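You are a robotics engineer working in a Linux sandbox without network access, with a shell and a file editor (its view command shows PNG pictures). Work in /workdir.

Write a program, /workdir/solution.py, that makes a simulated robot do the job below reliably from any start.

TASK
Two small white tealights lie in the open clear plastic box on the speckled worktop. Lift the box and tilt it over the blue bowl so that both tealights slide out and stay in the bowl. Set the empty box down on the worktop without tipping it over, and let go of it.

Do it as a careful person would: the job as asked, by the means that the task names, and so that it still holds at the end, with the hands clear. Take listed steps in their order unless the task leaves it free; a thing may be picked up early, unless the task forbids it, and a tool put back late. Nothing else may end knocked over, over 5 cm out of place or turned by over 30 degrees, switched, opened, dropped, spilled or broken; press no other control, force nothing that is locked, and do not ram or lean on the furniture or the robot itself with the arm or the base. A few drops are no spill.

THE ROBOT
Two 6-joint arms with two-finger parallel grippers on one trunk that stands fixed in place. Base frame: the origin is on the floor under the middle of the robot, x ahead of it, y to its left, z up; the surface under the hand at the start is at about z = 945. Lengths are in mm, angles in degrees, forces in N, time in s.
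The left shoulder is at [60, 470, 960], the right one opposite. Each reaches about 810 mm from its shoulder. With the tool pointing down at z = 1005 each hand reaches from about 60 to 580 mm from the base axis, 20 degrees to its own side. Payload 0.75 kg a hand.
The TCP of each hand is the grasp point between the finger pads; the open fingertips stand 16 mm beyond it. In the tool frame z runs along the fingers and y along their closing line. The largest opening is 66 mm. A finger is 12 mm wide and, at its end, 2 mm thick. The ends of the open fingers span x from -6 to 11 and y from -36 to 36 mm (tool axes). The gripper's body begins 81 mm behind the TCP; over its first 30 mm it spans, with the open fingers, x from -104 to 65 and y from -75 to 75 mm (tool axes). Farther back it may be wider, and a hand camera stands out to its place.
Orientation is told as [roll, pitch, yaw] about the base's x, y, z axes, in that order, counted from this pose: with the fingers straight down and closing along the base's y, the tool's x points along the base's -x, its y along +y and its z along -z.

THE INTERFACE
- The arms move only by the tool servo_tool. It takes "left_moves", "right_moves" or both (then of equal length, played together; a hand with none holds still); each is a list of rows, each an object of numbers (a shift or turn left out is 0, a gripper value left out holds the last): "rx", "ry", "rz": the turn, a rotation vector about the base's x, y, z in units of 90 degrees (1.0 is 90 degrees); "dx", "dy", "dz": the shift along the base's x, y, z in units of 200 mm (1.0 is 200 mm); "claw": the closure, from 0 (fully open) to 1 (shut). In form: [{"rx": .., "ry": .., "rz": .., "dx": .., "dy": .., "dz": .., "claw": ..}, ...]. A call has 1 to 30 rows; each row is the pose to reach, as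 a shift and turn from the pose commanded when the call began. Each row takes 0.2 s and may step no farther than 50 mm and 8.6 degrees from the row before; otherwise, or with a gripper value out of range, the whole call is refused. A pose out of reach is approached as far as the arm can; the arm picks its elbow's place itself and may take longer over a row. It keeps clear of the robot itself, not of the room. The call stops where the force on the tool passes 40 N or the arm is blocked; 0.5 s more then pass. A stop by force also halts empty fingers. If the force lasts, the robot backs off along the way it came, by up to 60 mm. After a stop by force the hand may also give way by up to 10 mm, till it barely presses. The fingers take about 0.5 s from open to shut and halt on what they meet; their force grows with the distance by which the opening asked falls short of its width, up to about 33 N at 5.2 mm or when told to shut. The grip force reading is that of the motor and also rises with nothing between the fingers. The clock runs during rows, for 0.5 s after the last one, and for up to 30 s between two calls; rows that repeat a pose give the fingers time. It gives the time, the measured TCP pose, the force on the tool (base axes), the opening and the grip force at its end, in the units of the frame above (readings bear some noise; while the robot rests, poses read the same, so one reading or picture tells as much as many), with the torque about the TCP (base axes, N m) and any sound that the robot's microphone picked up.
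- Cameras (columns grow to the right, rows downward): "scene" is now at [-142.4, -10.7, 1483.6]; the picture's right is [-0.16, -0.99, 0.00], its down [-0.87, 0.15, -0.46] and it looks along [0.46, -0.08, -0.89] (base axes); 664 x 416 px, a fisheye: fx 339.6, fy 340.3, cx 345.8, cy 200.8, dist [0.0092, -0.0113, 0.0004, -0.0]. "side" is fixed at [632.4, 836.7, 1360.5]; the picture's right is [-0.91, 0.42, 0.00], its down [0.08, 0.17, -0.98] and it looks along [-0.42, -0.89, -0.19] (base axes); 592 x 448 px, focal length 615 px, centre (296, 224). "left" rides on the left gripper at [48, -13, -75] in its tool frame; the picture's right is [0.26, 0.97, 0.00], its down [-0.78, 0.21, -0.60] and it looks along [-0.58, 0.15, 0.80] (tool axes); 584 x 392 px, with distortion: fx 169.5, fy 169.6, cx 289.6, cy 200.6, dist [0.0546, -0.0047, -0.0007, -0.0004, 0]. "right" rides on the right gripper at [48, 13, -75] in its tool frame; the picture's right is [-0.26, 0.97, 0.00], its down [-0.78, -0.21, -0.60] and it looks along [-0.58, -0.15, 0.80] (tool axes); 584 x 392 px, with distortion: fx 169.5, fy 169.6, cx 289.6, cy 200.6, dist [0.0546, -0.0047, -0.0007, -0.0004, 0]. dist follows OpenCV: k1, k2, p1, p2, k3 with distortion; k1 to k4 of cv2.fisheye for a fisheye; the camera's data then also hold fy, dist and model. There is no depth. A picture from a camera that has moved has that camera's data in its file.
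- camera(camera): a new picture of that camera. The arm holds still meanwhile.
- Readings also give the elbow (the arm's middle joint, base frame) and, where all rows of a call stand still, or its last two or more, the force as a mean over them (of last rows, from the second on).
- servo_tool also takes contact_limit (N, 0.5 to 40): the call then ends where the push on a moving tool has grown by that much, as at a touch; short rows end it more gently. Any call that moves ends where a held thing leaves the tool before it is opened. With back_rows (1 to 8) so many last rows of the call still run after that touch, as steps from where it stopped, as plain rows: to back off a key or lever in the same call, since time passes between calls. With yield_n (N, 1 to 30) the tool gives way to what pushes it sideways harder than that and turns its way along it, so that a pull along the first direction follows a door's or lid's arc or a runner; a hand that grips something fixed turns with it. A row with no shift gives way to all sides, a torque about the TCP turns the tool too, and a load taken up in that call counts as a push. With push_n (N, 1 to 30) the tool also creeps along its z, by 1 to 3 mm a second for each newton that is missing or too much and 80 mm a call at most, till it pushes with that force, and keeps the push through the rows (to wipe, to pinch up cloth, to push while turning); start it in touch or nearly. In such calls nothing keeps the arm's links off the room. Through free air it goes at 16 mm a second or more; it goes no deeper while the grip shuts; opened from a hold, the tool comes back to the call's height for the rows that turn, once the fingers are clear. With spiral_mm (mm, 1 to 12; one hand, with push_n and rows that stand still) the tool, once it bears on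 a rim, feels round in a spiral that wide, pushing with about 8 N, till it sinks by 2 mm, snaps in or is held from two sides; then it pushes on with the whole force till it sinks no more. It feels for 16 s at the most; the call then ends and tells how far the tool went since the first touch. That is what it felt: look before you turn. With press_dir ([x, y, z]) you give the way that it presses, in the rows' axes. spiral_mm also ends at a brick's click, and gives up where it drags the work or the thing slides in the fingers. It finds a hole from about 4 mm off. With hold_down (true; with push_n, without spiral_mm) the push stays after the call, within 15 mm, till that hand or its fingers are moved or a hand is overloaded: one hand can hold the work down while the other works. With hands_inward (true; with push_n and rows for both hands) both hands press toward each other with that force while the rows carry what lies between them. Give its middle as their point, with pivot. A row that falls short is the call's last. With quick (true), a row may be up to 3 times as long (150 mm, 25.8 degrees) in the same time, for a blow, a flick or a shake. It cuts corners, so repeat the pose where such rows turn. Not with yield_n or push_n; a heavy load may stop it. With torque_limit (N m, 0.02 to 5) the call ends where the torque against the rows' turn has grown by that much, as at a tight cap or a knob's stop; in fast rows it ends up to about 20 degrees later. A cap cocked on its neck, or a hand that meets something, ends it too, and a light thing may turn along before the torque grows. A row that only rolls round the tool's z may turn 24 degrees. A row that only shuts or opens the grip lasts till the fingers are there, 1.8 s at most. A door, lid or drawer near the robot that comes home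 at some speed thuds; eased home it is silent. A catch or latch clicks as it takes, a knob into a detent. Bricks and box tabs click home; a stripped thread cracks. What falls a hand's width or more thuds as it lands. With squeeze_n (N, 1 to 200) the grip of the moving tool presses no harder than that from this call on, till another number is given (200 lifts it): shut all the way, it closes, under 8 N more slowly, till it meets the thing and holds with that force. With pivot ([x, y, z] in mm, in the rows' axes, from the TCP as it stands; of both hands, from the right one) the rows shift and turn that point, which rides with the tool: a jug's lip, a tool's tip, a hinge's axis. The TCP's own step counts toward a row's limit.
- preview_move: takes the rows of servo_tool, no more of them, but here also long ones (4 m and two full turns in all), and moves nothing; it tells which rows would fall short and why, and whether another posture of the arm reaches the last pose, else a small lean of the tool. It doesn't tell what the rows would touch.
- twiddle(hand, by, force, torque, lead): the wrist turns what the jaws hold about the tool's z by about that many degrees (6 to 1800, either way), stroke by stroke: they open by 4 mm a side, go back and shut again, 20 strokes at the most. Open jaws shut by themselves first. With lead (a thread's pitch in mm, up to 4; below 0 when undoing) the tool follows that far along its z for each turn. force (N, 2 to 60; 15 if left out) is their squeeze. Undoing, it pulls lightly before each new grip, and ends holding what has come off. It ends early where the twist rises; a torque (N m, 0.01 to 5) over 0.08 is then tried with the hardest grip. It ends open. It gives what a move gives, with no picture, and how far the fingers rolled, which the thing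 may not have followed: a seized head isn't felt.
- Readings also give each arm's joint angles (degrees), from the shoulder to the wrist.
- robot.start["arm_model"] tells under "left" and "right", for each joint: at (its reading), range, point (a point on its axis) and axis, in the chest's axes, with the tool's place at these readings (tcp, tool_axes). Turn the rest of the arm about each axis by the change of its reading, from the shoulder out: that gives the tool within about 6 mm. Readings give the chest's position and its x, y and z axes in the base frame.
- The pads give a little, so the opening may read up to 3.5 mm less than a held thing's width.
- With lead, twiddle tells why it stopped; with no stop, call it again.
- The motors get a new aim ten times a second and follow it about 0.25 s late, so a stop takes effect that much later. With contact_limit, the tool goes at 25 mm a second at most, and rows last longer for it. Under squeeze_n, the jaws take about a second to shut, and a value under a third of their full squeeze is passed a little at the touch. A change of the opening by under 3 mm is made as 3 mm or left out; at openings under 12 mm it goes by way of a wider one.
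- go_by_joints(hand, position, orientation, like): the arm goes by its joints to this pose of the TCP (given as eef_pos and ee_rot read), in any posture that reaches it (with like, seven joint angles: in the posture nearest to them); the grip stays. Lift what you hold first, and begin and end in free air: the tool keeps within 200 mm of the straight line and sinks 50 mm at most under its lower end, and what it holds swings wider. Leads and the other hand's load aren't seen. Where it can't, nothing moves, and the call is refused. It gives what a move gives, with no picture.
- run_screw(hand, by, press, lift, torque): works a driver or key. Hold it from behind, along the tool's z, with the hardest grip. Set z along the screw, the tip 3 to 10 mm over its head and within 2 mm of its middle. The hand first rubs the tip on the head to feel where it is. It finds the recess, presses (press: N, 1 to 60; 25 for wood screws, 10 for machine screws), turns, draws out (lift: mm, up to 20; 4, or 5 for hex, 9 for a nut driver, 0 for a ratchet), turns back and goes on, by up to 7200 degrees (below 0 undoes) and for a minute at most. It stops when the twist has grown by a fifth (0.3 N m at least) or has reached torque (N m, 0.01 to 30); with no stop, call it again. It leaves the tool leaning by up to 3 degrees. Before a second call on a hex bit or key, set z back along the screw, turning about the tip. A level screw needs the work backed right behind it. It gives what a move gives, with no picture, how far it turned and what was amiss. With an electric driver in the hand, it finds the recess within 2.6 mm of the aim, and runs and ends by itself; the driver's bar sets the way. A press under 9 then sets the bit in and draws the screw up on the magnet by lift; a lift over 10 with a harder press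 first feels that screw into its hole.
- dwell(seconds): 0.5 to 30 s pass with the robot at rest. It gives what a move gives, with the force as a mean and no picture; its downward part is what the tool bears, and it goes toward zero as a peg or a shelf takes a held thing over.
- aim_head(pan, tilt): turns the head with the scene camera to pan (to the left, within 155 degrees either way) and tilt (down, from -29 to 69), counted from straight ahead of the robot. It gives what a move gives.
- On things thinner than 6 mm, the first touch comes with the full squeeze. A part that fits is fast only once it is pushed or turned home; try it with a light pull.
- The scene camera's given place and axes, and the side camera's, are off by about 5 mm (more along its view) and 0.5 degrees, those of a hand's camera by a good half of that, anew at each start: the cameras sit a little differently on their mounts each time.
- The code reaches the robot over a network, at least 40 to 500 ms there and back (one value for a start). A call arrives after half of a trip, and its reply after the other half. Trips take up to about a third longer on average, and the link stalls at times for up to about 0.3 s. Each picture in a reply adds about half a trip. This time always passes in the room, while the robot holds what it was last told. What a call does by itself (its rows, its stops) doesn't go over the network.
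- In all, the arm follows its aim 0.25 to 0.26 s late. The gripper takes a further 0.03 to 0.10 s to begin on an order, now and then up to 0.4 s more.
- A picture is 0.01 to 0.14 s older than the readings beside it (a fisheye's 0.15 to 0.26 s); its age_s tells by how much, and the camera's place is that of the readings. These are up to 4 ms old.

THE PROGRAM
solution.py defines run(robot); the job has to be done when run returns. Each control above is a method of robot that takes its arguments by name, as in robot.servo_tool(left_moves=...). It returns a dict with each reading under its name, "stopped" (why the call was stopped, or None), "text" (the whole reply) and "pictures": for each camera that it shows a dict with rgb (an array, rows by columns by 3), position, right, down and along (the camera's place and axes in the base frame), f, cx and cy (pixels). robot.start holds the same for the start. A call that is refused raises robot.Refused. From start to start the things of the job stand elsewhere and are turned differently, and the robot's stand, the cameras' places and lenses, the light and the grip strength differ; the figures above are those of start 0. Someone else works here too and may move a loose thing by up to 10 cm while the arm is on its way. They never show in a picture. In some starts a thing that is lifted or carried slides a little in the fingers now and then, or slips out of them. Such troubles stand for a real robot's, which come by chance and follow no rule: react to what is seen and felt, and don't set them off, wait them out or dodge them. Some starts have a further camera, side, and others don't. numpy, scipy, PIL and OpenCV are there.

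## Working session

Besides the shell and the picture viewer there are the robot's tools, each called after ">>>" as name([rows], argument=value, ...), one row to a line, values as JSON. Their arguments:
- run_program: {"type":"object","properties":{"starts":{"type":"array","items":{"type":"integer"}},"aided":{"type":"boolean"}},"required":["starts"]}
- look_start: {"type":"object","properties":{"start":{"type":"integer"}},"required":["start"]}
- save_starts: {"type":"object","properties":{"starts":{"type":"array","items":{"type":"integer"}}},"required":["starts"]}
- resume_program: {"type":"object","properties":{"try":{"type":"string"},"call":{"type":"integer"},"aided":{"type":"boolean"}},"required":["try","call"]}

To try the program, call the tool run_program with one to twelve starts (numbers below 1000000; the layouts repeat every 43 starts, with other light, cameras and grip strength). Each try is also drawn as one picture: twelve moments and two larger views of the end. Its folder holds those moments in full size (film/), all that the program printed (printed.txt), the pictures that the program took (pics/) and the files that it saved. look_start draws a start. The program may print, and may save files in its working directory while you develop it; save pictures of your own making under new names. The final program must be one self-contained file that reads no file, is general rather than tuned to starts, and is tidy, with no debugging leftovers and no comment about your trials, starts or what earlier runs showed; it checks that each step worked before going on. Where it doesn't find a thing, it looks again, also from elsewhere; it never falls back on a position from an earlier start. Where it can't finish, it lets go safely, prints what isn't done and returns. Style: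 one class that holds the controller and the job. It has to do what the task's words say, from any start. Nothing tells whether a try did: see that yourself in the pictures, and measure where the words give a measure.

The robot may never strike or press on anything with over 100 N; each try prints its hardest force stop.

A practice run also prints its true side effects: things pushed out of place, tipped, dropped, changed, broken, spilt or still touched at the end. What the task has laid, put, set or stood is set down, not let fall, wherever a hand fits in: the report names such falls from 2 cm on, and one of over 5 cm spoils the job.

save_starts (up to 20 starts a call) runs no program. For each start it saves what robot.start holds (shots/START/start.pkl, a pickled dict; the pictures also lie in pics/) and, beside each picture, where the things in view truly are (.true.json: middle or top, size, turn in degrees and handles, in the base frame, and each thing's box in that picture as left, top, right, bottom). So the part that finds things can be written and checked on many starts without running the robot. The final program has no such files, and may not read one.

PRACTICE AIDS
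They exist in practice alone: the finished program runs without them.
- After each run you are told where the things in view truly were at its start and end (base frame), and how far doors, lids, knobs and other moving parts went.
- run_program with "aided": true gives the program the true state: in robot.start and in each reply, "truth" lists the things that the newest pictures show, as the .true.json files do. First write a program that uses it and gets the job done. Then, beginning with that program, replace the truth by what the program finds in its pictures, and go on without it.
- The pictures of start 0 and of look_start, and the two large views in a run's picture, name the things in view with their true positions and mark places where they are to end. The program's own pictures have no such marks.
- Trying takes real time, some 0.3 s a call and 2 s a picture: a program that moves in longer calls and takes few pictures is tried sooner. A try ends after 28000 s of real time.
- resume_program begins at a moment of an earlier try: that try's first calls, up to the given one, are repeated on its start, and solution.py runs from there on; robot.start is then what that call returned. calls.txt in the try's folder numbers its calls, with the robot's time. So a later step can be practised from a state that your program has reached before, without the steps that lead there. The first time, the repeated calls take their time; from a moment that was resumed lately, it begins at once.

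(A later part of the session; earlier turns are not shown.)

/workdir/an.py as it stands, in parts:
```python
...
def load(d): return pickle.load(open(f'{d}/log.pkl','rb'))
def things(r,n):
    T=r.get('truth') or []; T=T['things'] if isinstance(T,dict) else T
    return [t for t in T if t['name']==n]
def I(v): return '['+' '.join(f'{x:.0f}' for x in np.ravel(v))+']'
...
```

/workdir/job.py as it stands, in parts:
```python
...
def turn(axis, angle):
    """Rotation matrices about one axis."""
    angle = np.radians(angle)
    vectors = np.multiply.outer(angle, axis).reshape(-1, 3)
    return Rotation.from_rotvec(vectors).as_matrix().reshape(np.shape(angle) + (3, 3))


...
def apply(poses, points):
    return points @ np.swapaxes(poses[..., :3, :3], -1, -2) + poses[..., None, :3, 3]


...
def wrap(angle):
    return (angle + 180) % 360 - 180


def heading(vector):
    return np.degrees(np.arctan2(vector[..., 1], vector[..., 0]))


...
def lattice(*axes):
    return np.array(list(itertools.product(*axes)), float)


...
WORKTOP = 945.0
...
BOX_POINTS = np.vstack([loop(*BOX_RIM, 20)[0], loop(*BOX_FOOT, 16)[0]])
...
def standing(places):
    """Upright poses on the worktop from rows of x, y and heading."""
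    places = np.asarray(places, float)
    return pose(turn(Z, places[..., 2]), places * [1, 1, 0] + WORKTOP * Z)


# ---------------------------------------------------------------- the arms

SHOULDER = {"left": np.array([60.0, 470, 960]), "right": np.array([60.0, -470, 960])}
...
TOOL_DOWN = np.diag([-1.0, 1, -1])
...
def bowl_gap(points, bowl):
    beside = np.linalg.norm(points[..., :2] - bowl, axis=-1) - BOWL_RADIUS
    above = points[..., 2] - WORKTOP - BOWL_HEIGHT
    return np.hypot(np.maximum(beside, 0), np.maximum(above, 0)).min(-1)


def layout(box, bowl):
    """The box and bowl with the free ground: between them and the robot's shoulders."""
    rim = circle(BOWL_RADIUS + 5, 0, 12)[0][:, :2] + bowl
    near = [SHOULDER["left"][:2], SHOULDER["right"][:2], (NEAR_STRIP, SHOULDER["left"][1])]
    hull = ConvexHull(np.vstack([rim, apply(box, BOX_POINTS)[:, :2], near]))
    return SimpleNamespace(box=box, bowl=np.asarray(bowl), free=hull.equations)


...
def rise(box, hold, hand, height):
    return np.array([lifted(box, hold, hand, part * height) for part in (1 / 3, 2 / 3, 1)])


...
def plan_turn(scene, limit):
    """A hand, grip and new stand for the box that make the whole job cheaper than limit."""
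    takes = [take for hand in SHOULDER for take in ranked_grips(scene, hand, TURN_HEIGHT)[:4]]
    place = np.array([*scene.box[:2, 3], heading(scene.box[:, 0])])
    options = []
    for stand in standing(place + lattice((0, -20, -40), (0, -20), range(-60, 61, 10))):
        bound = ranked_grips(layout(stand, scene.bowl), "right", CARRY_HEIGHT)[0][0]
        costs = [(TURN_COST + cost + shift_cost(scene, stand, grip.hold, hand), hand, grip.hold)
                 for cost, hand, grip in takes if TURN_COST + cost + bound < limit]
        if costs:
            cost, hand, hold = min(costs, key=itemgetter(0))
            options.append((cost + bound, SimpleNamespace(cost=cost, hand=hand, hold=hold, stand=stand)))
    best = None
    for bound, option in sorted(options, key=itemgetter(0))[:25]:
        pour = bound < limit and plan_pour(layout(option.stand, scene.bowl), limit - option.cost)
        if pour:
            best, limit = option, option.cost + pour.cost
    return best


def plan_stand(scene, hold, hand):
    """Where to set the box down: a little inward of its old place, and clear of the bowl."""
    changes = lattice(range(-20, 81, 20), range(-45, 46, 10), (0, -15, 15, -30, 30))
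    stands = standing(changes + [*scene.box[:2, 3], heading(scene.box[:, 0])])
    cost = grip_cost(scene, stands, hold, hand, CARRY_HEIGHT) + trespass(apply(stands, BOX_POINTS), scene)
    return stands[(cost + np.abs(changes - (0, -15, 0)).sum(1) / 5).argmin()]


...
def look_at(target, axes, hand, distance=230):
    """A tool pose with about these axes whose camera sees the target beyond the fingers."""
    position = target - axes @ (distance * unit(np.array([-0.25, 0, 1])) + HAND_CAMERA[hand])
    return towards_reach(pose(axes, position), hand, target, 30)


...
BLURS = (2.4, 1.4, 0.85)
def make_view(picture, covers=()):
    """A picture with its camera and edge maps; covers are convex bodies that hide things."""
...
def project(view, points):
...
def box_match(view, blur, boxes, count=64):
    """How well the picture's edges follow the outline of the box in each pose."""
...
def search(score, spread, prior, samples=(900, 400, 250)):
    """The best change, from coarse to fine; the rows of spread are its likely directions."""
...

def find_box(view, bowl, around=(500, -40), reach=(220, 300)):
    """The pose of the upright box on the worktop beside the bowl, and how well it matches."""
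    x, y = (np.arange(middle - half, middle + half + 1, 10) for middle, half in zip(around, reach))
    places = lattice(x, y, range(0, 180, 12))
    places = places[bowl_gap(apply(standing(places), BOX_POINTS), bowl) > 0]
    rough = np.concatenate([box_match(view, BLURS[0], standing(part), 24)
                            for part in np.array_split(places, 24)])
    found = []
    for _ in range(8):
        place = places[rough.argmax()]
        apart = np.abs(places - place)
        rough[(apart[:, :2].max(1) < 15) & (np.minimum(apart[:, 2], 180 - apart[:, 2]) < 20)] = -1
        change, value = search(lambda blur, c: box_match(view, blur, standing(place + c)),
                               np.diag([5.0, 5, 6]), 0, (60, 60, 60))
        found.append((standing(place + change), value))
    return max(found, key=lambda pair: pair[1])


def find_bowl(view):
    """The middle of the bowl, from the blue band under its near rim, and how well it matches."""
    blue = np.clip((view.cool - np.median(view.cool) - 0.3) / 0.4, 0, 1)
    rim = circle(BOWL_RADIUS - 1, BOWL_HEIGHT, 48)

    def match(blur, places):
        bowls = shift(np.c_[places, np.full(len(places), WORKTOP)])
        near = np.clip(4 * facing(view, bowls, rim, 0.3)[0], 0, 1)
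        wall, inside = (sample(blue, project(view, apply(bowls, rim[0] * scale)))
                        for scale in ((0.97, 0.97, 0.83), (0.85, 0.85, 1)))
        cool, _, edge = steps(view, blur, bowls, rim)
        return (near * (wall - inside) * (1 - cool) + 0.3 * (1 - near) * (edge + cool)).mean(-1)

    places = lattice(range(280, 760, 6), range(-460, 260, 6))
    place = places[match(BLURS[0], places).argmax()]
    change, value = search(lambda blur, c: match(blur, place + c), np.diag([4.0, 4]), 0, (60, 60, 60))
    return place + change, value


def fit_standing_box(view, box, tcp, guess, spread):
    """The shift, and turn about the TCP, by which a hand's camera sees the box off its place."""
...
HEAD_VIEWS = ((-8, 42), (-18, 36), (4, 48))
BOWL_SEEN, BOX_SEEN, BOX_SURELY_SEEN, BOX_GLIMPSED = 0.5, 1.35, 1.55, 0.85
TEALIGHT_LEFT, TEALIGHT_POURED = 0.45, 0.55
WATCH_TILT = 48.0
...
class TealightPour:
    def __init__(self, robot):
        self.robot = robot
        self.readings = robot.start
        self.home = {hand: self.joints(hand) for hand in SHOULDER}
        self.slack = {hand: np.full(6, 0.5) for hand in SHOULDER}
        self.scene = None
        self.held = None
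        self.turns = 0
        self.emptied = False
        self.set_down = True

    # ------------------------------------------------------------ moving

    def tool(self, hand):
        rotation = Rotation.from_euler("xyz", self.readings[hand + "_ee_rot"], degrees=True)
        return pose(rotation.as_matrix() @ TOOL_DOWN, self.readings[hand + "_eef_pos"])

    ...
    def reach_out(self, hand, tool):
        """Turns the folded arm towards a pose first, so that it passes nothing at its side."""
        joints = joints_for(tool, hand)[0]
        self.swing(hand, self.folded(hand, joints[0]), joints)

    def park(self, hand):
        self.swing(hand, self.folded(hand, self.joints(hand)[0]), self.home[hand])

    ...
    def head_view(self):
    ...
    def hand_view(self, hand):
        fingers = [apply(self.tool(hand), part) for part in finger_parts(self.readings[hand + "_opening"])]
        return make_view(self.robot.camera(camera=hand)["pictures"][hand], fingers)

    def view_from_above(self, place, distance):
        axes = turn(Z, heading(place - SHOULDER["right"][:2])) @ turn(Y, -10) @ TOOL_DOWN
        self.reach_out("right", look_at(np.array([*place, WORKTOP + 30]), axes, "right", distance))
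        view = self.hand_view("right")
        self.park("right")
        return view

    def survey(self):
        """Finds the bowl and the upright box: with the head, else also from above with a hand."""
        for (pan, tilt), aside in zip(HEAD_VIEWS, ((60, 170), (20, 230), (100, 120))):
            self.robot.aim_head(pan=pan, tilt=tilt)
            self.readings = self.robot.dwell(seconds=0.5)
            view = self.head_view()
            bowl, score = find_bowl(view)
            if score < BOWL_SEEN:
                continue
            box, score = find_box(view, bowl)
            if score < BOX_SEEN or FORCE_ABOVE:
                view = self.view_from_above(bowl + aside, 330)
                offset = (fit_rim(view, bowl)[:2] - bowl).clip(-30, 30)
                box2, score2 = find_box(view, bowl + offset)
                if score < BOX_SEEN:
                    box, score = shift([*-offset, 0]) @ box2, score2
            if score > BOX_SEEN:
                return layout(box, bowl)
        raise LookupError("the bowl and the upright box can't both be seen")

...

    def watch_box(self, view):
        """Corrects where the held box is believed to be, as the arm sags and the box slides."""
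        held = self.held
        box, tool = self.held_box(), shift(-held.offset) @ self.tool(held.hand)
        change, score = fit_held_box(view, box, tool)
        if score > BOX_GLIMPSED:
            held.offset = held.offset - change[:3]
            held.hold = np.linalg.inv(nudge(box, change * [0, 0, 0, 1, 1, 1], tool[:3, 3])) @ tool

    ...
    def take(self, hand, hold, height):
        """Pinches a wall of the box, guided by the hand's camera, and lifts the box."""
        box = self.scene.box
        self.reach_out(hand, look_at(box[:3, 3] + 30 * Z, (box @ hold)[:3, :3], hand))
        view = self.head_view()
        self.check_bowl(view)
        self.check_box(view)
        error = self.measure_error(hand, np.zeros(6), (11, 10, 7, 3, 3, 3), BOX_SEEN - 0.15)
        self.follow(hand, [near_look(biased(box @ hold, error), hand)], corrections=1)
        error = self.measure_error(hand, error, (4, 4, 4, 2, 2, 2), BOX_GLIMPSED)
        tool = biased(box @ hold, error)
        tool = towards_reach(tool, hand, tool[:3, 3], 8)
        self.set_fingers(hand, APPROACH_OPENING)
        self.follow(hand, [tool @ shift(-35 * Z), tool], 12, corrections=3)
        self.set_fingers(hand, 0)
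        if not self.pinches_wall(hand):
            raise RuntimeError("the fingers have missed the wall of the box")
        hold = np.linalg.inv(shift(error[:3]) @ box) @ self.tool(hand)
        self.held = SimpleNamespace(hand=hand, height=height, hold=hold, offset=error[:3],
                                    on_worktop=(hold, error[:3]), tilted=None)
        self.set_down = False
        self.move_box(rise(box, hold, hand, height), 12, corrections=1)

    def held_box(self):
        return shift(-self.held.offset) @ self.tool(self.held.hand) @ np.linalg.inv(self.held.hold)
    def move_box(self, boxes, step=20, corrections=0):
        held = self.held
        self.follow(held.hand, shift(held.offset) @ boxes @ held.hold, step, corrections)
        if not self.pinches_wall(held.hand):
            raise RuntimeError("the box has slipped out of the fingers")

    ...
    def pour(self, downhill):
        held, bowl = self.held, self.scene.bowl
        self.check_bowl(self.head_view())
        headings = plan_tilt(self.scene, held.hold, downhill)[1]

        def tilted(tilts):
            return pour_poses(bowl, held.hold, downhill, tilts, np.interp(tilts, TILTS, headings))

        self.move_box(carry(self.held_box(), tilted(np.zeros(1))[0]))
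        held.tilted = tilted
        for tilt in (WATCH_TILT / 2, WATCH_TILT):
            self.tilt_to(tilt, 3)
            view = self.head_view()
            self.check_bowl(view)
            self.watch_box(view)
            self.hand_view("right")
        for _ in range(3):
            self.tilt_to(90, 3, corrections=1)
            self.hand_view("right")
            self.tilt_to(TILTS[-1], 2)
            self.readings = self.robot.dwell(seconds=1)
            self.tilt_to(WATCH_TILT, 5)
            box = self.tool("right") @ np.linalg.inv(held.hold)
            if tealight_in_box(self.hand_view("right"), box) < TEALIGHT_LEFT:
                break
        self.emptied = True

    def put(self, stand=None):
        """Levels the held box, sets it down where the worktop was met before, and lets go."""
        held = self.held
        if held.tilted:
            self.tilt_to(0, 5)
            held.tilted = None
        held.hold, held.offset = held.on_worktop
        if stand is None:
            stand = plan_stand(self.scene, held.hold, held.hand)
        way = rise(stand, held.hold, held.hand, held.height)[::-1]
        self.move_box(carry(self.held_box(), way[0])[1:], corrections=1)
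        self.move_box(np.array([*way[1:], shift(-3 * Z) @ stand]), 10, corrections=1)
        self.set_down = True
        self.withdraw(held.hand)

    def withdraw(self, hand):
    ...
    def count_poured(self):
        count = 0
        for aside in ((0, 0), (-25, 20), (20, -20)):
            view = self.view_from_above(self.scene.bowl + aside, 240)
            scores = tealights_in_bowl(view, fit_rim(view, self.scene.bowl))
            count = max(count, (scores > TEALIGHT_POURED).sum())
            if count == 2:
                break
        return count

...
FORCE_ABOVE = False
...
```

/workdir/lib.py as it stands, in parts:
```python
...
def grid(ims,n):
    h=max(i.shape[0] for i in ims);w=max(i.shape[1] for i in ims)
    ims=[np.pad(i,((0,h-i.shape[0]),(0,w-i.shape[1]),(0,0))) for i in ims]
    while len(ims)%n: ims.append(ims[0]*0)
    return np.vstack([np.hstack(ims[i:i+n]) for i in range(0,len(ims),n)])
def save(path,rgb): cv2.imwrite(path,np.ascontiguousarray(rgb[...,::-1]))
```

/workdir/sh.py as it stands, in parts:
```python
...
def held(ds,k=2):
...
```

```bash
cd /workdir && cat dev.py && cat lib.py && cat mc.py && cat ev.py && cat an.py && ls runs && ls shots | head -80 | tr '\n' ' '
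```

```text
import sys,pickle,traceback,importlib.util
import numpy as np
import job
LOG=[]
class Spy:
    def __init__(s,r): s._r=r;s.start=r.start;s.Refused=r.Refused;LOG.append(dict(k='start',r=dict(r.start)))
    def __getattr__(s,n):
        f=getattr(s._r,n)
        def g(**kw):
            r=f(**kw);LOG.append(dict(k=n,kw=kw,r=dict(r),who=[x.name for x in traceback.extract_stack() if x.filename.endswith('job.py')]));return r
        return g
def spy(name):
    f=getattr(job,name)
    def g(*a,**k):
        r=f(*a,**k)
        if sys._getframe(1).f_code.co_qualname.startswith('Tealight'):
            LOG.append(dict(k=name,a=[x for x in a if not hasattr(x,'edges') and not isinstance(x,list)],out=r,who=[x.name for x in traceback.extract_stack() if x.filename.endswith('job.py')]))
        return r
    setattr(job,name,g)
for n in dir(job):
    if n.startswith(('find_','fit_','plan_','tealight')): spy(n)
_f=job.TealightPour.follow
def follow(s,hand,tools,*a,**k):
    try: _f(s,hand,tools,*a,**k)
    finally: LOG.append(dict(k='follow',want=np.array(tools[-1]),got=s.tool(hand),hand=hand,held=s.held and {k:v for k,v in vars(s.held).items() if k!='tilted'},who=[x.name for x in traceback.extract_stack() if x.filename.endswith('job.py')]))
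job.TealightPour.follow=follow
job.FORCE_ABOVE=True
def run(robot):
    try: job.run(Spy(robot))
    finally: pickle.dump(LOG,open('log.pkl','wb'))
import json,glob,pickle,os
import numpy as np, cv2
from scipy.spatial.transform import Rotation as Rot
def truth(s):
    T={}
    for f in glob.glob(f'shots/{s}/pics/*.true.json'):
        for t in json.load(open(f))['things']:
            T[(t['name'],tuple(t['centre']))]=t
    return list(T.values())
def get(T,n): return [t for t in T if t['name']==n]
def start(s): return pickle.load(open(f'shots/{s}/start.pkl','rb'))
def camR(p):
    M=np.array([p['right'],p['down'],p['along']],float)
    u,_,vt=np.linalg.svd(M); return u@vt
def proj_c(p,C):
    fx=p['f'];fy=p.get('fy',fx);d=p.get('dist')
    if p.get('model')=='fisheye':
        r=np.hypot(C[...,0],C[...,1])+1e-9; th=np.arctan2(r,C[...,2]); t2=th*th
        s=th*(1+t2*(d[0]+t2*(d[1]+t2*(d[2]+t2*d[3]))))/r
        x=C[...,0]*s;y=C[...,1]*s
    else:
        z=np.maximum(C[...,2],1e-3);x=C[...,0]/z;y=C[...,1]/z
        if d is not None:
            r2=np.minimum(x*x+y*y,7); k=1+r2*(d[0]+r2*(d[1]+r2*d[4]))
            x,y=x*k+2*d[2]*x*y+d[3]*(r2+2*x*x),y*k+d[2]*(r2+2*y*y)+2*d[3]*x*y
    return np.stack([fx*x+p['cx'],fy*y+p['cy']],-1)
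def proj(p,P):
    return proj_c(p,(np.asarray(P,float)-np.asarray(p['position']))@camR(p).T)
def ray(p,uv):
    uv=np.asarray(uv,float).reshape(-1,1,2);K=np.array([[p['f'],0,p['cx']],[0,p.get('fy',p['f']),p['cy']],[0,0,1]])
    if p.get('model')=='fisheye': n=cv2.fisheye.undistortPoints(uv,K,np.array(p['dist'],float))
    else: n=cv2.undistortPointsIter(uv,K,np.array(p.get('dist',[0]*5),float),None,None,(3,50,1e-9))
    n=n.reshape(-1,2);d=np.c_[n,np.ones(len(n))]@camR(p)
    return d/np.linalg.norm(d,axis=1,keepdims=True)
def onplane(p,uv,z):
    d=ray(p,uv);o=np.asarray(p['position']);return o+d*((z-o[2])/d[:,2:3])
def topview(p,z,x0,x1,y0,y1,res=1.0):
    X,Y=np.meshgrid(np.arange(x1,x0,-res),np.arange(y1,y0,-res),indexing='ij')
    uv=proj(p,np.stack([X,Y,X*0+z],-1)).astype(np.float32)
    return cv2.remap(p['rgb'],uv[...,0],uv[...,1],cv2.INTER_CUBIC)
def grid(ims,n):
    h=max(i.shape[0] for i in ims);w=max(i.shape[1] for i in ims)
    ims=[np.pad(i,((0,h-i.shape[0]),(0,w-i.shape[1]),(0,0))) for i in ims]
    while len(ims)%n: ims.append(ims[0]*0)
    return np.vstack([np.hstack(ims[i:i+n]) for i in range(0,len(ims),n)])
def save(path,rgb): cv2.imwrite(path,np.ascontiguousarray(rgb[...,::-1]))
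from job import *
from lib import truth,get
from t4 import offset
import sys,time,pickle
CYL=((603,-10,35,1000),(628,-100,37,1068),(704,60,39,1200),(722,-40,33,1200),(735,-135,40,1200),(750,-215,30,1120),(595,-420,100,1290),(662,-25,28,1001))
def true_gap(P,off):
    P=P-[off[0],off[1],0];g=[]
    for x,y,r,h in CYL:
        g.append((np.hypot(np.maximum(np.hypot(P[...,0]-x,P[...,1]-y)-r,0),np.maximum(P[...,2]-h,0)).min()))
    for lo,hi in [((440,-545,900),(760,-295,1032)),((448,-435,1070),(560,-405,1218))]+[((492+k*25,-545,900),(760,-295,1095+k*17)) for k in range(10)]:
        g.append(np.linalg.norm(np.maximum(np.maximum(np.array(lo)-P,P-hi),0),axis=-1).min())
    return min(g),int(np.argmin(g))
HP=np.vstack(HAND_PARTS+finger_parts(4));HO=np.vstack(HAND_PARTS+finger_parts(40))
def desc(H): return f"{'L' if abs(H[1,3])>abs(H[0,3]) else 'S'}{np.degrees(np.arccos(-H[2,2]/.99027)):.0f}"
def case(seed):
    rng=np.random.default_rng(seed);s=seed%43;T=truth(s);b=get(T,'food box')[0];w=get(T,'cereal bowl')[0];off=offset(s)
    while True:
        a=rng.uniform(0,6.283);m=rng.uniform(60,100)*np.array([np.cos(a),np.sin(a)]);which=rng.random()<.5
        B=standing([*(b['centre'][:2]+m*which),b['yaw']]);W=w['centre'][:2]+m*(not which)
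        P=apply(B,BOX_POINTS);R=circle(75,1013)[0]+[*W,0]
        if bowl_gap(P,W)>3 and true_gap(P,off)[0]>3 and true_gap(R,off)[0]>3 and B[0,3]>285+off[0]+45 and W[0]>285+off[0]+45 and B[1,3]<120+off[1]+20: return s,which,layout(B,W),off
if __name__=='__main__':
  for seed in range(int(sys.argv[1]),int(sys.argv[2]),2):
    s,which,sc,off=case(seed);p=plan_pour(sc);o=f"{seed} L{s} {'box' if which else 'bowl'} {np.round(sc.box[:2,3]).astype(int)} {np.round(sc.bowl).astype(int)}";g=[]
    if not p or p.cost>24:
        r=plan_turn(sc,p.cost if p else FORBIDDEN)
        if r:
            g.append(true_gap(apply(np.array([sc.box,r.stand])@r.hold,HO),off));g.append(true_gap(apply(carry(sc.box,r.stand),BOX_POINTS),off))
            sc=layout(r.stand,sc.bowl);p=plan_pour(sc);o+=f' turn {r.cost:.0f}'
    if not p: print(o,'NONE');continue
    hd=plan_tilt(sc,p.hold,p.downhill)[1];tl=np.arange(0,131,5.);Ts=pour_poses(sc.bowl,p.hold,p.downhill,tl,np.interp(tl,TILTS,hd));w=rise(sc.box,p.hold,'right',CARRY_HEIGHT)
    Ts=np.concatenate([w,carry(w[-1],Ts[0]),Ts])
    g+=[true_gap(apply(sc.box@p.hold,HO),off),true_gap(apply(Ts@p.hold,HP),off),true_gap(apply(Ts,BOX_POINTS),off)]
    m=min(g)
    if m[0]<15 or p.cost>60: print(o,f'c{p.cost:.0f}',desc(p.hold),p.downhill,hd[[0,6,-1]],'gap',int(m[0]),'obst',m[1],'part',g.index(m)-len(g))
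from an import *
for d in sys.argv[1:]:
    print('==',d);prev={}
    for e in load(d):
        k=e['k'];r=e.get('r',{})
        for n in('food box','cereal bowl'):
            t=things(r,n)
            if t and k=='camera':
                c=t[0]['centre']
                if n=='cereal bowl' and n in prev and np.abs(np.array(c)-prev[n]).max()>2: print('  ** bowl',prev[n],'->',c,e['who'][-3:])
                prev[n]=c
        if k=='camera': cam=e['kw']['camera']
        if k=='find_bowl': print('  bowl',e['who'][-1],I(e['out'][0]),f"{e['out'][1]:.2f}",I(e['out'][0]-prev['cereal bowl'][:2]))
        if k=='find_box': print('  box',cam,e['who'][-1],I(e['out'][0][:2,3]),I(heading(e['out'][0][:,0])),f"{e['out'][1]:.2f}",I(e['out'][0][:2,3]-prev['food box'][:2]))
        if k=='fit_rim': print('  rim',I(e['out'][:2]-prev['cereal bowl'][:2]),I(e['out'][2]-945))
        if k.startswith('tealight'): print(' ',k,np.round(np.atleast_1d(e['out']),2).tolist())
        if k=='fit_standing_box': print('  standing',I(e['out'][0]),f"{e['out'][1]:.2f}")
        if k=='fit_held_box': print('  held',I(e['out'][0]),f"{e['out'][1]:.2f}")
import sys,pickle,glob
from job import *
from lib import grid,save
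np.set_printoptions(precision=0,suppress=True,linewidth=200)
def load(d): return pickle.load(open(f'{d}/log.pkl','rb'))
def things(r,n):
    T=r.get('truth') or []; T=T['things'] if isinstance(T,dict) else T
    return [t for t in T if t['name']==n]
def I(v): return '['+' '.join(f'{x:.0f}' for x in np.ravel(v))+']'
if __name__=='__main__':
  for d in sys.argv[1:]:
    print('==',d);L=load(d);tb=None
    for e in L:
        k=e['k'];w=e.get('who',[''])
        if k=='camera':
            t=things(e['r'],'food box');tb=t[0] if t else None
        if k=='servo_tool':
            r=e['r'];last=r
            if r['stopped'] or r.get('heard'): print('  !',w[-4:],r['stopped'],r.get('heard'))
        if k=='follow' and w[-1]!='follow':
            m,s=difference(e['want'],e['got']);h=e['hand']
            print('  follow',w[-2:],I(m),I(s),'op',last[h+'_opening'],'F',I(last[h+'_force']),'spare',I(joints_for(e['got'],h)[1]))
        if k=='fit_standing_box': print('  standing',I(e['out'][0]),f"{e['out'][1]:.2f}")
        if k=='fit_held_box':
            B=e['a'][0];G=nudge(B,e['out'][0],e['a'][1][:3,3]);c=lambda B:apply(B,np.array([[0,0,30.]]))[0]
            print('  held',I(e['out'][0]),f"{e['out'][1]:.2f}",*(['before-true',I(c(B)-tb['centre']),'after-true',I(c(G)-tb['centre'])] if tb else []))
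        if k=='find_bowl': print('  bowl',I(e['out'][0]),f"{e['out'][1]:.2f}")
        if k=='find_box': print('  box',I(e['out'][0][:2,3]),I(heading(e['out'][0][:,0])),f"{e['out'][1]:.2f}",tb and tb['centre'])
004_start6
005_start0
006_start1
006_start16
007_start11
007_start14
007_start18
007_start26
007_start3
007_start5
007_start7
007_start9
008_start0
008_start18
009_start101
009_start102
009_start103
009_start107
009_start110
009_start113
009_start117
009_start124
010_start117
010_start124
010_start130
010_start142
0 1 10 11 12 13 14 15 16 17 18 19 2 20 21 22 23 24 25 26 27 28 29 3 30 31 32 33 34 35 36 37 38 39 4 40 41 42 43 44 45 46 47 48 49 5 50 51 52 53 54 55 56 57 58 59 6 7 8 9 
```

```bash
cd /workdir && ls runs/010_start142 runs/010_start142/pics | head -60; cat t4.py | head -30; cat t18.py; cat sh.py; cat t16.py
```

```text
runs/010_start142:
calls.txt
film
film.png
log.pkl
pics
printed.txt
solution.py

runs/010_start142/pics:
000_left.json
000_left.png
000_right.json
000_right.png
000_scene.json
000_scene.png
000_side.json
000_side.png
003_scene.json
003_scene.png
006_right.json
006_right.png
010_scene.json
010_scene.png
011_right.json
011_right.png
015_right.json
015_right.png
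035_scene.json
035_scene.png
038_right.json
038_right.png
043_scene.json
043_scene.png
046_right.json
046_right.png
052_scene.json
052_scene.png
055_right.json
055_right.png
from lib import *
from plan2 import *
import time
def offset(s):
    for k in(s,s+43):
        if not os.path.exists(f'shots/{k}'): continue
        T=truth(k)
        for n,ref in(('back large ring knob',(290,145)),('front large ring knob',(290,490)),('jug mixer',(594,-420)),('mixer dial',(429,-480)),('jug mixer plug',(370,-678)),('oven mode dial',(284,472))):
            if get(T,n): return np.array(get(T,n)[0]['centre'][:2])-ref
if __name__=='__main__':
  print(len(GS))
  for s in range(43):
    T=truth(s);b=get(T,'food box')[0];w=get(T,'cereal bowl')[0];off=offset(s)
    B=pose(Rz(b['yaw']),[*b['centre'][:2],945]);t=time.time()
    W,(c,cg,g,L,end,psi,C)=plan(B,w['centre'])
    Ts=np.concatenate([C,pour_pose(W.bowl,end,TH,psi)]);G=Ts@g['H'];q,sl=ik(G)
    print(s,off.astype(int),f"c {c:.0f} cg {cg:.0f} {'long' if g['k']%2 else 'short'} t{g['t']} s{g['s']} psi {psi[0]:.0f} {psi[5]:.0f} {psi[-1]:.0f} slack {ik(B@g['H'])[1]:.0f} {sl.min():.0f} q5 {q[:,4].min():.0f} bowl {W.bowlgap(apply(B@g['H'],HAND)):.0f} {W.bowlgap(apply(G,HANDC)).min():.0f} z {apply(G,HANDC)[...,2].min()-945:.0f} true {true_gap(apply(B@g['H'],HAND),off):.0f} {true_gap(apply(G,HANDC),off):.0f} {true_gap(apply(Ts,BOXP),off):.0f} {time.time()-t:.1f}s")
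from job import *
from lib import truth,get,start
import time,sys
E=[];t=time.time()
for s in range(int(sys.argv[1]),60,2):
    v=make_view(start(s)['pictures']['scene']);T=truth(s);b=get(T,'food box')[0];w=get(T,'cereal bowl')[0]
    B,sb=find_box(v);W,sw=find_bowl(v)
    E.append([*(B[:2,3]-b['centre'][:2]),(heading(B[:,0])-b['yaw']+90)%180-90,sb,*(W-w['centre'][:2]),sw])
    if sb<1.7: print(s,np.round(E[-1],2),b['centre'],b['yaw'])
print((time.time()-t)/30)
from an import *
def dots(im,v,P,k,col):
    for q in project(v,P): 
        if abs(q).max()<3000: cv2.circle(im,tuple((q*k+(k-1)/2).round().astype(int).tolist()),1,col,-1)
def held(ds,k=2):
    ims=[]
    for d in ds:
        for e in load(d):
            if e['k']=='camera': p=e['r']['pictures'][e['kw']['camera']]
            if e['k']=='fit_held_box':
                v=make_view(p);B=e['a'][0];G=nudge(B,e['out'][0],e['a'][1][:3,3])
                im=cv2.resize(p['rgb'],None,fx=k,fy=k,interpolation=cv2.INTER_CUBIC);dots(im,v,apply(B,BOX_POINTS),k,(255,0,0));dots(im,v,apply(G,BOX_POINTS),k,(0,255,0))
                u=(project(v,apply(B,np.array([[0,0,30.]]))[0])*k).astype(int);ims.append(im[max(u[1]-130,0):u[1]+190,u[0]-160:u[0]+160])
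    return ims
def hands(ds,sl):
    ims=[]
    for d in ds: ims+=[e['r']['pictures']['right']['rgb'][:260,110:470] for e in load(d) if e['k']=='camera' and e['kw']['camera']=='right'][sl]
    return ims
if __name__=='__main__':
    ds=sys.argv[1:];save('v/m1.png',grid(held(ds,3),4));save('v/m2.png',grid(hands(ds,slice(-4,None)),4))
from job import *
from lib import truth,get
from t4 import offset
def true_gap(P,off):
    P=P-[off[0],off[1],0];g=[]
    for x,y,r,h in((603,-10,35,1000),(628,-100,37,1068),(704,60,39,1200),(722,-40,33,1200),(735,-135,40,1200),(750,-215,30,1120),(595,-420,100,1290),(662,-25,28,1001)):
        g.append(np.hypot(np.maximum(np.hypot(P[...,0]-x,P[...,1]-y)-r,0),np.maximum(P[...,2]-h,0)).min())
    for lo,hi in [((440,-545,900),(760,-295,1032)),((448,-435,1070),(560,-405,1218))]+[((492+k*25,-545,900),(760,-295,1095+k*17)) for k in range(10)]:
        g.append(np.linalg.norm(np.maximum(np.maximum(np.array(lo)-P,P-hi),0),axis=-1).min())
    return min(g)
import time,sys
G=wall_grips()
HP=np.vstack(HAND_PARTS+finger_parts(4));HO=np.vstack(HAND_PARTS+finger_parts(40))
def desc(H): return f"{'L' if abs(H[1,3])>abs(H[0,3]) else 'S'}{np.degrees(np.arccos(-H[2,2]/.99027)-0*1e-3):.0f}"
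def rep(sc,p,off):
    if p is None: return 'none'
    p.headings=plan_tilt(sc,p.hold,p.downhill)[1]
    Ts=pour_poses(sc.bowl,p.hold,p.downhill,TILTS,p.headings);Ts=np.concatenate([carry(lifted(sc.box,p.hold,'right',CARRY_HEIGHT),Ts[0]),Ts]);T=Ts@p.hold;q,sl=joints_for(T,'right')
    return f"c{p.cost:.0f} {desc(p.hold)} d{abs((p.downhill+90)%180-90)} psi {p.headings[0]:.0f},{p.headings[6]:.0f},{p.headings[-1]:.0f} sl {joints_for(sc.box@p.hold,'right')[1]:.0f},{sl.min():.0f} q5 {q[:,4].min():.0f}-{q[:,4].max():.0f} bowl {bowl_gap(apply(sc.box@p.hold,HO),sc.bowl):.0f},{bowl_gap(apply(T,HP),sc.bowl).min():.0f} true {true_gap(apply(sc.box@p.hold,HO),off):.0f},{true_gap(apply(T,HP),off):.0f},{true_gap(apply(Ts,BOX_POINTS),off):.0f}"
for s in [1,2,3,8,12,13,21,24,26,27,29,31,38,41][int(sys.argv[1])::2]:
    T=truth(s);b=get(T,'food box')[0];w=get(T,'cereal bowl')[0];off=offset(s);t=time.time()
    sc=layout(standing([*b['centre'][:2],b['yaw']]),w['centre'][:2]);p=plan_pour(sc);print(s,rep(sc,p,off),p and np.round(difference(sc.box,plan_stand(sc,p.hold,'right'))).ravel()[[0,1,5]],f'{time.time()-t:.0f}s')
    if not p or p.cost>24:
        r=plan_turn(sc,p.cost if p else FORBIDDEN)
        if r:
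            s2=layout(r.stand,sc.bowl);print(f'    turn c{r.cost:.0f}',r.hand,desc(r.hold),(r.stand-sc.box)[:2,3],f'{difference(sc.box,r.stand)[1][2]:.0f} true {true_gap(apply(np.array([sc.box,r.stand])@r.hold,HO),off):.0f},{true_gap(apply(carry(sc.box,r.stand),BOX_POINTS),off):.0f} ->',rep(s2,plan_pour(s2),off),f'{time.time()-t:.0f}s')
        else: print('    no turn')
```

View /workdir/start0/pics/000_scene.png

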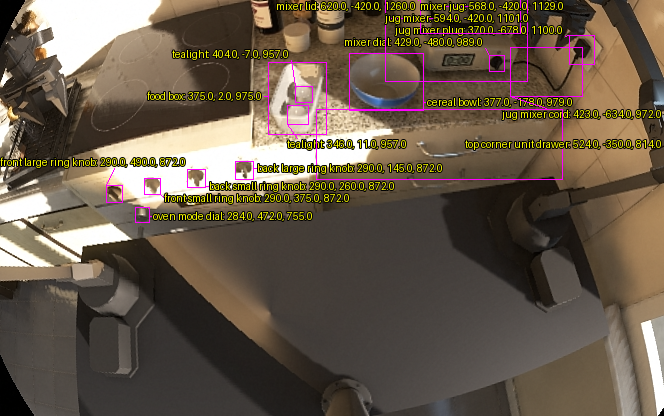

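```bash
cd /workdir && export OMP_NUM_THREADS=1 && python ev.py runs/010_start142 && python -c "
from an import *
import cv2
ims=[cv2.imread(f'runs/010_start142/pics/{n}.png')[...,::-1] for n in ('003_scene','006_right','035_scene','038_right')]
save('v/m1.png',grid(ims,2))
"
```

```text
== runs/010_start142
  bowl survey [613 -165] 0.87 [13 9]
  box scene survey [514 34] [87] 1.71 [10 9]
  rim [-1 -1] [-2]
  box right survey [499 24] [88] 0.90 [-5 -1]
  ** bowl [600.0, -174.0, 979.0] -> [617.0, -121.0, 979.0] ['empty_box', 'take', 'head_view']
  bowl check_bowl [610 -158] 0.53 [-7 -37]
  box scene check_box [513 34] [86] 2.15 [9 9]
  ** bowl [617.0, -121.0, 979.0] -> [630.0, -78.0, 979.0] ['take', 'measure_error', 'hand_view']
  standing [-10 -16 5 1 0 2] 1.90
  standing [-10 -15 3 1 -0 1] 1.48
  bowl survey [644 -69] 0.82 [14 9]
  box scene survey [497 37] [49] 1.24 [12 10]
  rim [-0 -5] [-3]
  box right survey [698 188] [74] 0.81 [213 161]
  bowl survey [646 -71] 0.77 [16 7]
  box scene survey [344 64] [79] 1.14 [-141 37]
  rim [-3 -6] [-2]
  box right survey [689 224] [77] 0.88 [204 197]
  bowl survey [641 -70] 0.81 [11 8]
  box scene survey [493 37] [48] 1.23 [8 10]
  rim [-1 -5] [-2]
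  box right survey [729 190] [84] 0.92 [244 163]
```

View /workdir/v/m1.png

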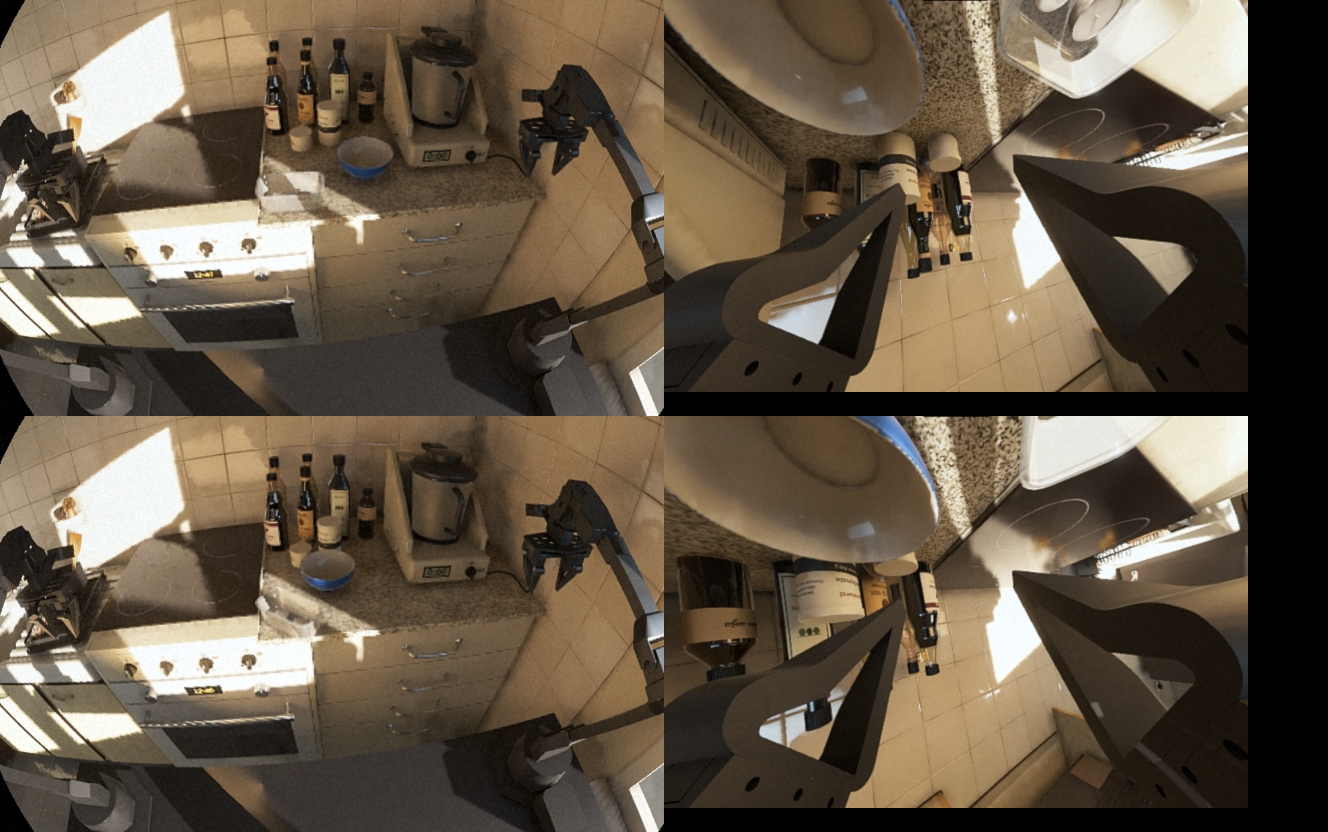

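```bash
cd /workdir && cp job.py job_v1.py && python - <<'EOF'
import re
s=open('job.py').read()

old=s[s.index('def find_box(view'):s.index('def find_bowl(view)')]
new='''def find_boxes(view, bowl, around=(500, -40), reach=(220, 300)):
    """Distinct poses that the upright box may have beside the bowl, as (match, pose), best first."""
    x, y = (np.arange(middle - half, middle + half + 1, 10) for middle, half in zip(around, reach))
    places = lattice(x, y, range(0, 180, 12))
    places = places[bowl_gap(apply(standing(places), BOX_POINTS), bowl) > 0]
    rough = np.concatenate([box_match(view, BLURS[0], standing(part), 24)
                            for part in np.array_split(places, 24)])
    found = []
    for _ in range(12):
        box = standing(places[rough.argmax()])
        rough[alike(standing(places), box, 20, 20)] = -1
        found.append(refine_box(view, box))
    found.sort(key=itemgetter(0), reverse=True)
    return [(score, box) for i, (score, box) in enumerate(found)
            if not any(alike(box, better, 20, 20) for _, better in found[:i])]


def refine_box(view, box):
    place = place_of(box)
    change, score = search(lambda blur, c: box_match(view, blur, standing(place + c)),
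                           np.diag([5.0, 5, 6]), 0.01, (60, 60, 60))
    return score, standing(place + change)


'''
s=s.replace(old,new)

s=s.replace('''# ---------------------------------------------------------------- the arms
''','''def place_of(box):
    return np.array([*box[:2, 3], heading(box[:, 0])])


def alike(boxes, box, gap, angle):
    """Whether standing boxes are that near to one, which looks the same turned half round."""
    turned = wrap(2 * (heading(boxes[..., 0]) - heading(box[:, 0]))) / 2
    return (np.linalg.norm(boxes[..., :2, 3] - box[:2, 3], axis=-1) < gap) & (np.abs(turned) < angle)


# ---------------------------------------------------------------- the arms
''')
s=s.replace("    place = np.array([*scene.box[:2, 3], heading(scene.box[:, 0])])\n    options = []\n    for stand in standing(place + lattice(","    options = []\n    for stand in standing(place_of(scene.box) + lattice(")
s=s.replace("stands = standing(changes + [*scene.box[:2, 3], heading(scene.box[:, 0])])","stands = standing(place_of(scene.box) + changes)")

old=s[s.index('    def view_from_above('):s.index('    def watch_box(')]
new='''    def view_from_above(self, place):
        """A picture of a place by the nearer hand, and where its TCP was for that."""
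        hand = min(SHOULDER, key=lambda hand: np.linalg.norm(place - SHOULDER[hand][:2]))
        axes = turn(Z, heading(place - SHOULDER[hand][:2])) @ turn(Y, -10) @ TOOL_DOWN
        self.reach_out(hand, look_at(np.array([*place, WORKTOP + 30]), axes, hand, 240))
        view, tcp = self.hand_view(hand), self.tool(hand)[:3, 3]
        self.park(hand)
        return view, tcp

    def hand_sees(self, box):
        view, tcp = self.view_from_above(box[:2, 3])
        return fit_standing_box(view, box, tcp, np.zeros(6), FAR_SPREAD)[1] > BOX_SEEN

    def survey(self):
        """Finds the bowl and the upright box with the head; a hand looks closer at a faint box."""
        for pan, tilt in HEAD_VIEWS:
            self.robot.aim_head(pan=pan, tilt=tilt)
            self.readings = self.robot.dwell(seconds=0.5)
            view = self.head_view()
            bowl, score = find_bowl(view)
            if score < BOWL_SEEN:
                continue
            found = find_boxes(view, bowl)[:3]
            if self.scene and found[0][0] < BOX_SURELY_SEEN:
                found.insert(0, refine_box(view, self.scene.box))
            for score, box in found:
                if FORCE_ABOVE:
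                    self.hand_sees(box)
                if score > BOX_SURELY_SEEN or self.hand_sees(box):
                    return layout(box, bowl)
        raise LookupError("the bowl and the upright box can't both be seen")

    def bowl_moved(self, view):
        """Whether the bowl is seen in a new place, which then goes into the scene."""
        bowl, score = find_bowl(view)
        moved = score > BOWL_SEEN and np.linalg.norm(bowl - self.scene.bowl) > 15
        if moved:
            self.scene = layout(self.scene.box, bowl)
        return moved

    def check_bowl(self, view):
        if self.bowl_moved(view):
            raise RuntimeError("the bowl is not where it was")

    def check_box(self, view):
        score, box = find_boxes(view, self.scene.bowl, self.scene.box[:2, 3], (110, 110))[0]
        if score > BOX_SURELY_SEEN and not alike(box, self.scene.box, 15, 10):
            raise RuntimeError("the box is not where it was")

    def measure_error(self, hand, guess, spread, wanted):
        """The error of the arm's readings, from where its camera sees the standing box."""
        pivot = self.tool(hand)[:3, 3] - guess[:3]
        error, score = fit_standing_box(self.hand_view(hand), self.scene.box, pivot, guess, spread)
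        view = self.head_view()
        self.check_bowl(view)
        self.check_box(view)
        if score < wanted or np.abs((error - guess) / spread).max() > 3.5:
            raise RuntimeError("the hand's camera doesn't see the box in its place")
        return error

'''
s=s.replace(old,new)
s=s.replace('''        view = self.head_view()
        self.check_bowl(view)
        self.check_box(view)
        error = self.measure_error(hand, np.zeros(6), (11, 10, 7, 3, 3, 3), BOX_SEEN - 0.15)
''','''        error = self.measure_error(hand, np.zeros(6), FAR_SPREAD, BOX_SEEN)
''')
s=s.replace("error, (4, 4, 4, 2, 2, 2), BOX_GLIMPSED)","error, NEAR_SPREAD, BOX_GLIMPSED)")
s=s.replace("BOX_GLIMPSED = 0.5, 1.35, 1.55, 0.85\n","BOX_GLIMPSED = 0.5, 1.2, 1.55, 0.85\nFAR_SPREAD, NEAR_SPREAD = (11, 10, 7, 3, 3, 3), (4, 4, 4, 2, 2, 2)\n")
s=s.replace('''        self.move_box(rise(box, hold, hand, height), 12, corrections=1)
''','''        self.move_box(rise(box, hold, hand, height), 12, corrections=1)
        self.check_bowl(self.head_view())
''')
s=s.replace('''        held, bowl = self.held, self.scene.bowl
        self.check_bowl(self.head_view())
''','''        held, bowl = self.held, self.scene.bowl
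''')
s=s.replace('''        if stand is None:
            stand = plan_stand''','''        if self.bowl_moved(self.head_view()) or stand is None:
            stand = plan_stand''')
s=s.replace('''        self.set_down = True
        self.withdraw(held.hand)''','''        self.set_down = True
        self.scene = layout(stand, self.scene.bowl)
        self.withdraw(held.hand)''')
s=s.replace("view = self.view_from_above(self.scene.bowl + aside, 240)","view = self.view_from_above(self.scene.bowl + aside)[0]")
open('job.py','w').write(s)

s=open('ev.py').read()
s=s.replace("""        if k=='find_box': print('  box',cam,e['who'][-1],I(e['out'][0][:2,3]),I(heading(e['out'][0][:,0])),f"{e['out'][1]:.2f}",I(e['out'][0][:2,3]-prev['food box'][:2]))""",
"""        if k=='find_boxes': b=e['out'][0][1];print('  box',e['who'][-1],I(place_of(b)),f"{e['out'][0][0]:.2f}/{e['out'][1][0]:.2f}",I(b[:2,3]-prev['food box'][:2]))""")
s=s.replace("print('  standing',","print('  standing',e['who'][-1],")
open('ev.py','w').write(s)
EOF
grep -n "find_box\b\|find_box(" job.py; cat > t28.py <<'EOF'
from an import *
import time
# head pictures in logs: candidates vs truth
for d in sorted(glob.glob('runs/0[01][089]_*'))[int(sys.argv[1])::2]:
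    if not glob.glob(d+'/log.pkl'): continue
    o=d[5:]
    for e in load(d):
        if e['k']=='camera' and e['kw']['camera']=='scene' and e['who'][-2]=='survey':
            r=e['r'];v=make_view(r['pictures']['scene']);t=things(r,'food box')[0];T=standing([*t['centre'][:2],t['yaw']])
            t0=time.time();F=find_boxes(v,find_bowl(v)[0]);dt=time.time()-t0
            i=[k for k,(s,b) in enumerate(F) if alike(b,T,28,8)]
            o+=f" | {i[:1]} {F[i[0]][0] if i else 0:.2f}/{max(s for k,(s,b) in enumerate(F) if k not in i):.2f}"
    print(o,f'{dt:.1f}s')
EOF
export OMP_NUM_THREADS=1; (python t28.py 0 & python t28.py 1; wait)
```

```text
008_start18 | [0] 2.02/1.34 5.0s
009_start102 | [0] 2.22/0.99 3.8s
009_start107 | [0] 1.90/1.16 | [0] 1.87/1.18 4.6s
009_start113 | [0] 1.81/1.26 | [0] 1.32/1.19 3.7s
009_start124 | [0] 2.06/1.09 | [0] 1.67/1.11 | [0] 1.69/1.11 | [0] 1.68/1.11 4.5s
010_start124 | [0] 2.04/1.16 | [0] 1.84/1.15 | [0] 1.99/1.17 3.9s
010_start142 | [0] 1.67/1.16 | [0] 1.23/1.15 | [] 0.00/1.09 | [0] 1.20/1.15 3.6s
008_start0 | [0] 2.17/1.05 5.0s
009_start101 | [0] 2.16/0.92 4.2s
009_start103 | [0] 2.09/1.14 4.3s
009_start110 | [0] 1.94/1.17 | [0] 1.77/1.17 3.8s
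009_start117 | [0] 1.99/1.16 | [] 0.00/1.07 | [] 0.00/1.14 | [] 0.00/1.15 | [] 0.00/1.09 | [] 0.00/1.14 | [] 0.00/1.16 3.9s
010_start117 | [0] 2.00/1.16 | [0] 1.94/1.12 | [0] 1.84/1.16 3.7s
010_start130 | [0] 1.93/1.17 | [0] 1.78/1.13 | [0] 1.95/1.13 3.8s
```

```bash
cd /workdir && cat > t29.py <<'EOF'
from an import *
from sh import dots
ims=[]
for d,ks in (('runs/009_start117',(0,1)),('runs/010_start142',(1,2)),('runs/009_start113',(1,)),('runs/010_start117',(2,))):
    E=[e for e in load(d) if e['k']=='camera' and e['kw']['camera']=='scene' and e['who'][-2]=='survey']
    for k in ks:
        r=E[k]['r'];p=r['pictures']['scene'];v=make_view(p);t=things(r,'food box')[0];T=standing([*t['centre'][:2],t['yaw']])
        K=4;im=cv2.resize(p['rgb'],None,fx=K,fy=K,interpolation=cv2.INTER_CUBIC)
        u=(project(v,np.array([t['centre']]))[0]*K).astype(int)
        ims.append(im[u[1]-150:u[1]+150,u[0]-220:u[0]+220]);print(d,t['centre'],t['yaw'])
save('v/m1.png',grid(ims,3))
EOF
python t29.py
```

```text
runs/009_start117 [567.0, 37.0, 976.0] 97.0
runs/009_start117 [470.0, 32.0, 975.0] 57.0
runs/010_start142 [485.0, 27.0, 975.0] -131.0
runs/010_start142 [485.0, 27.0, 975.0] -131.0
runs/009_start113 [480.0, 9.0, 975.0] -121.0
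runs/010_start117 [511.0, -3.0, 975.0] 74.0
```

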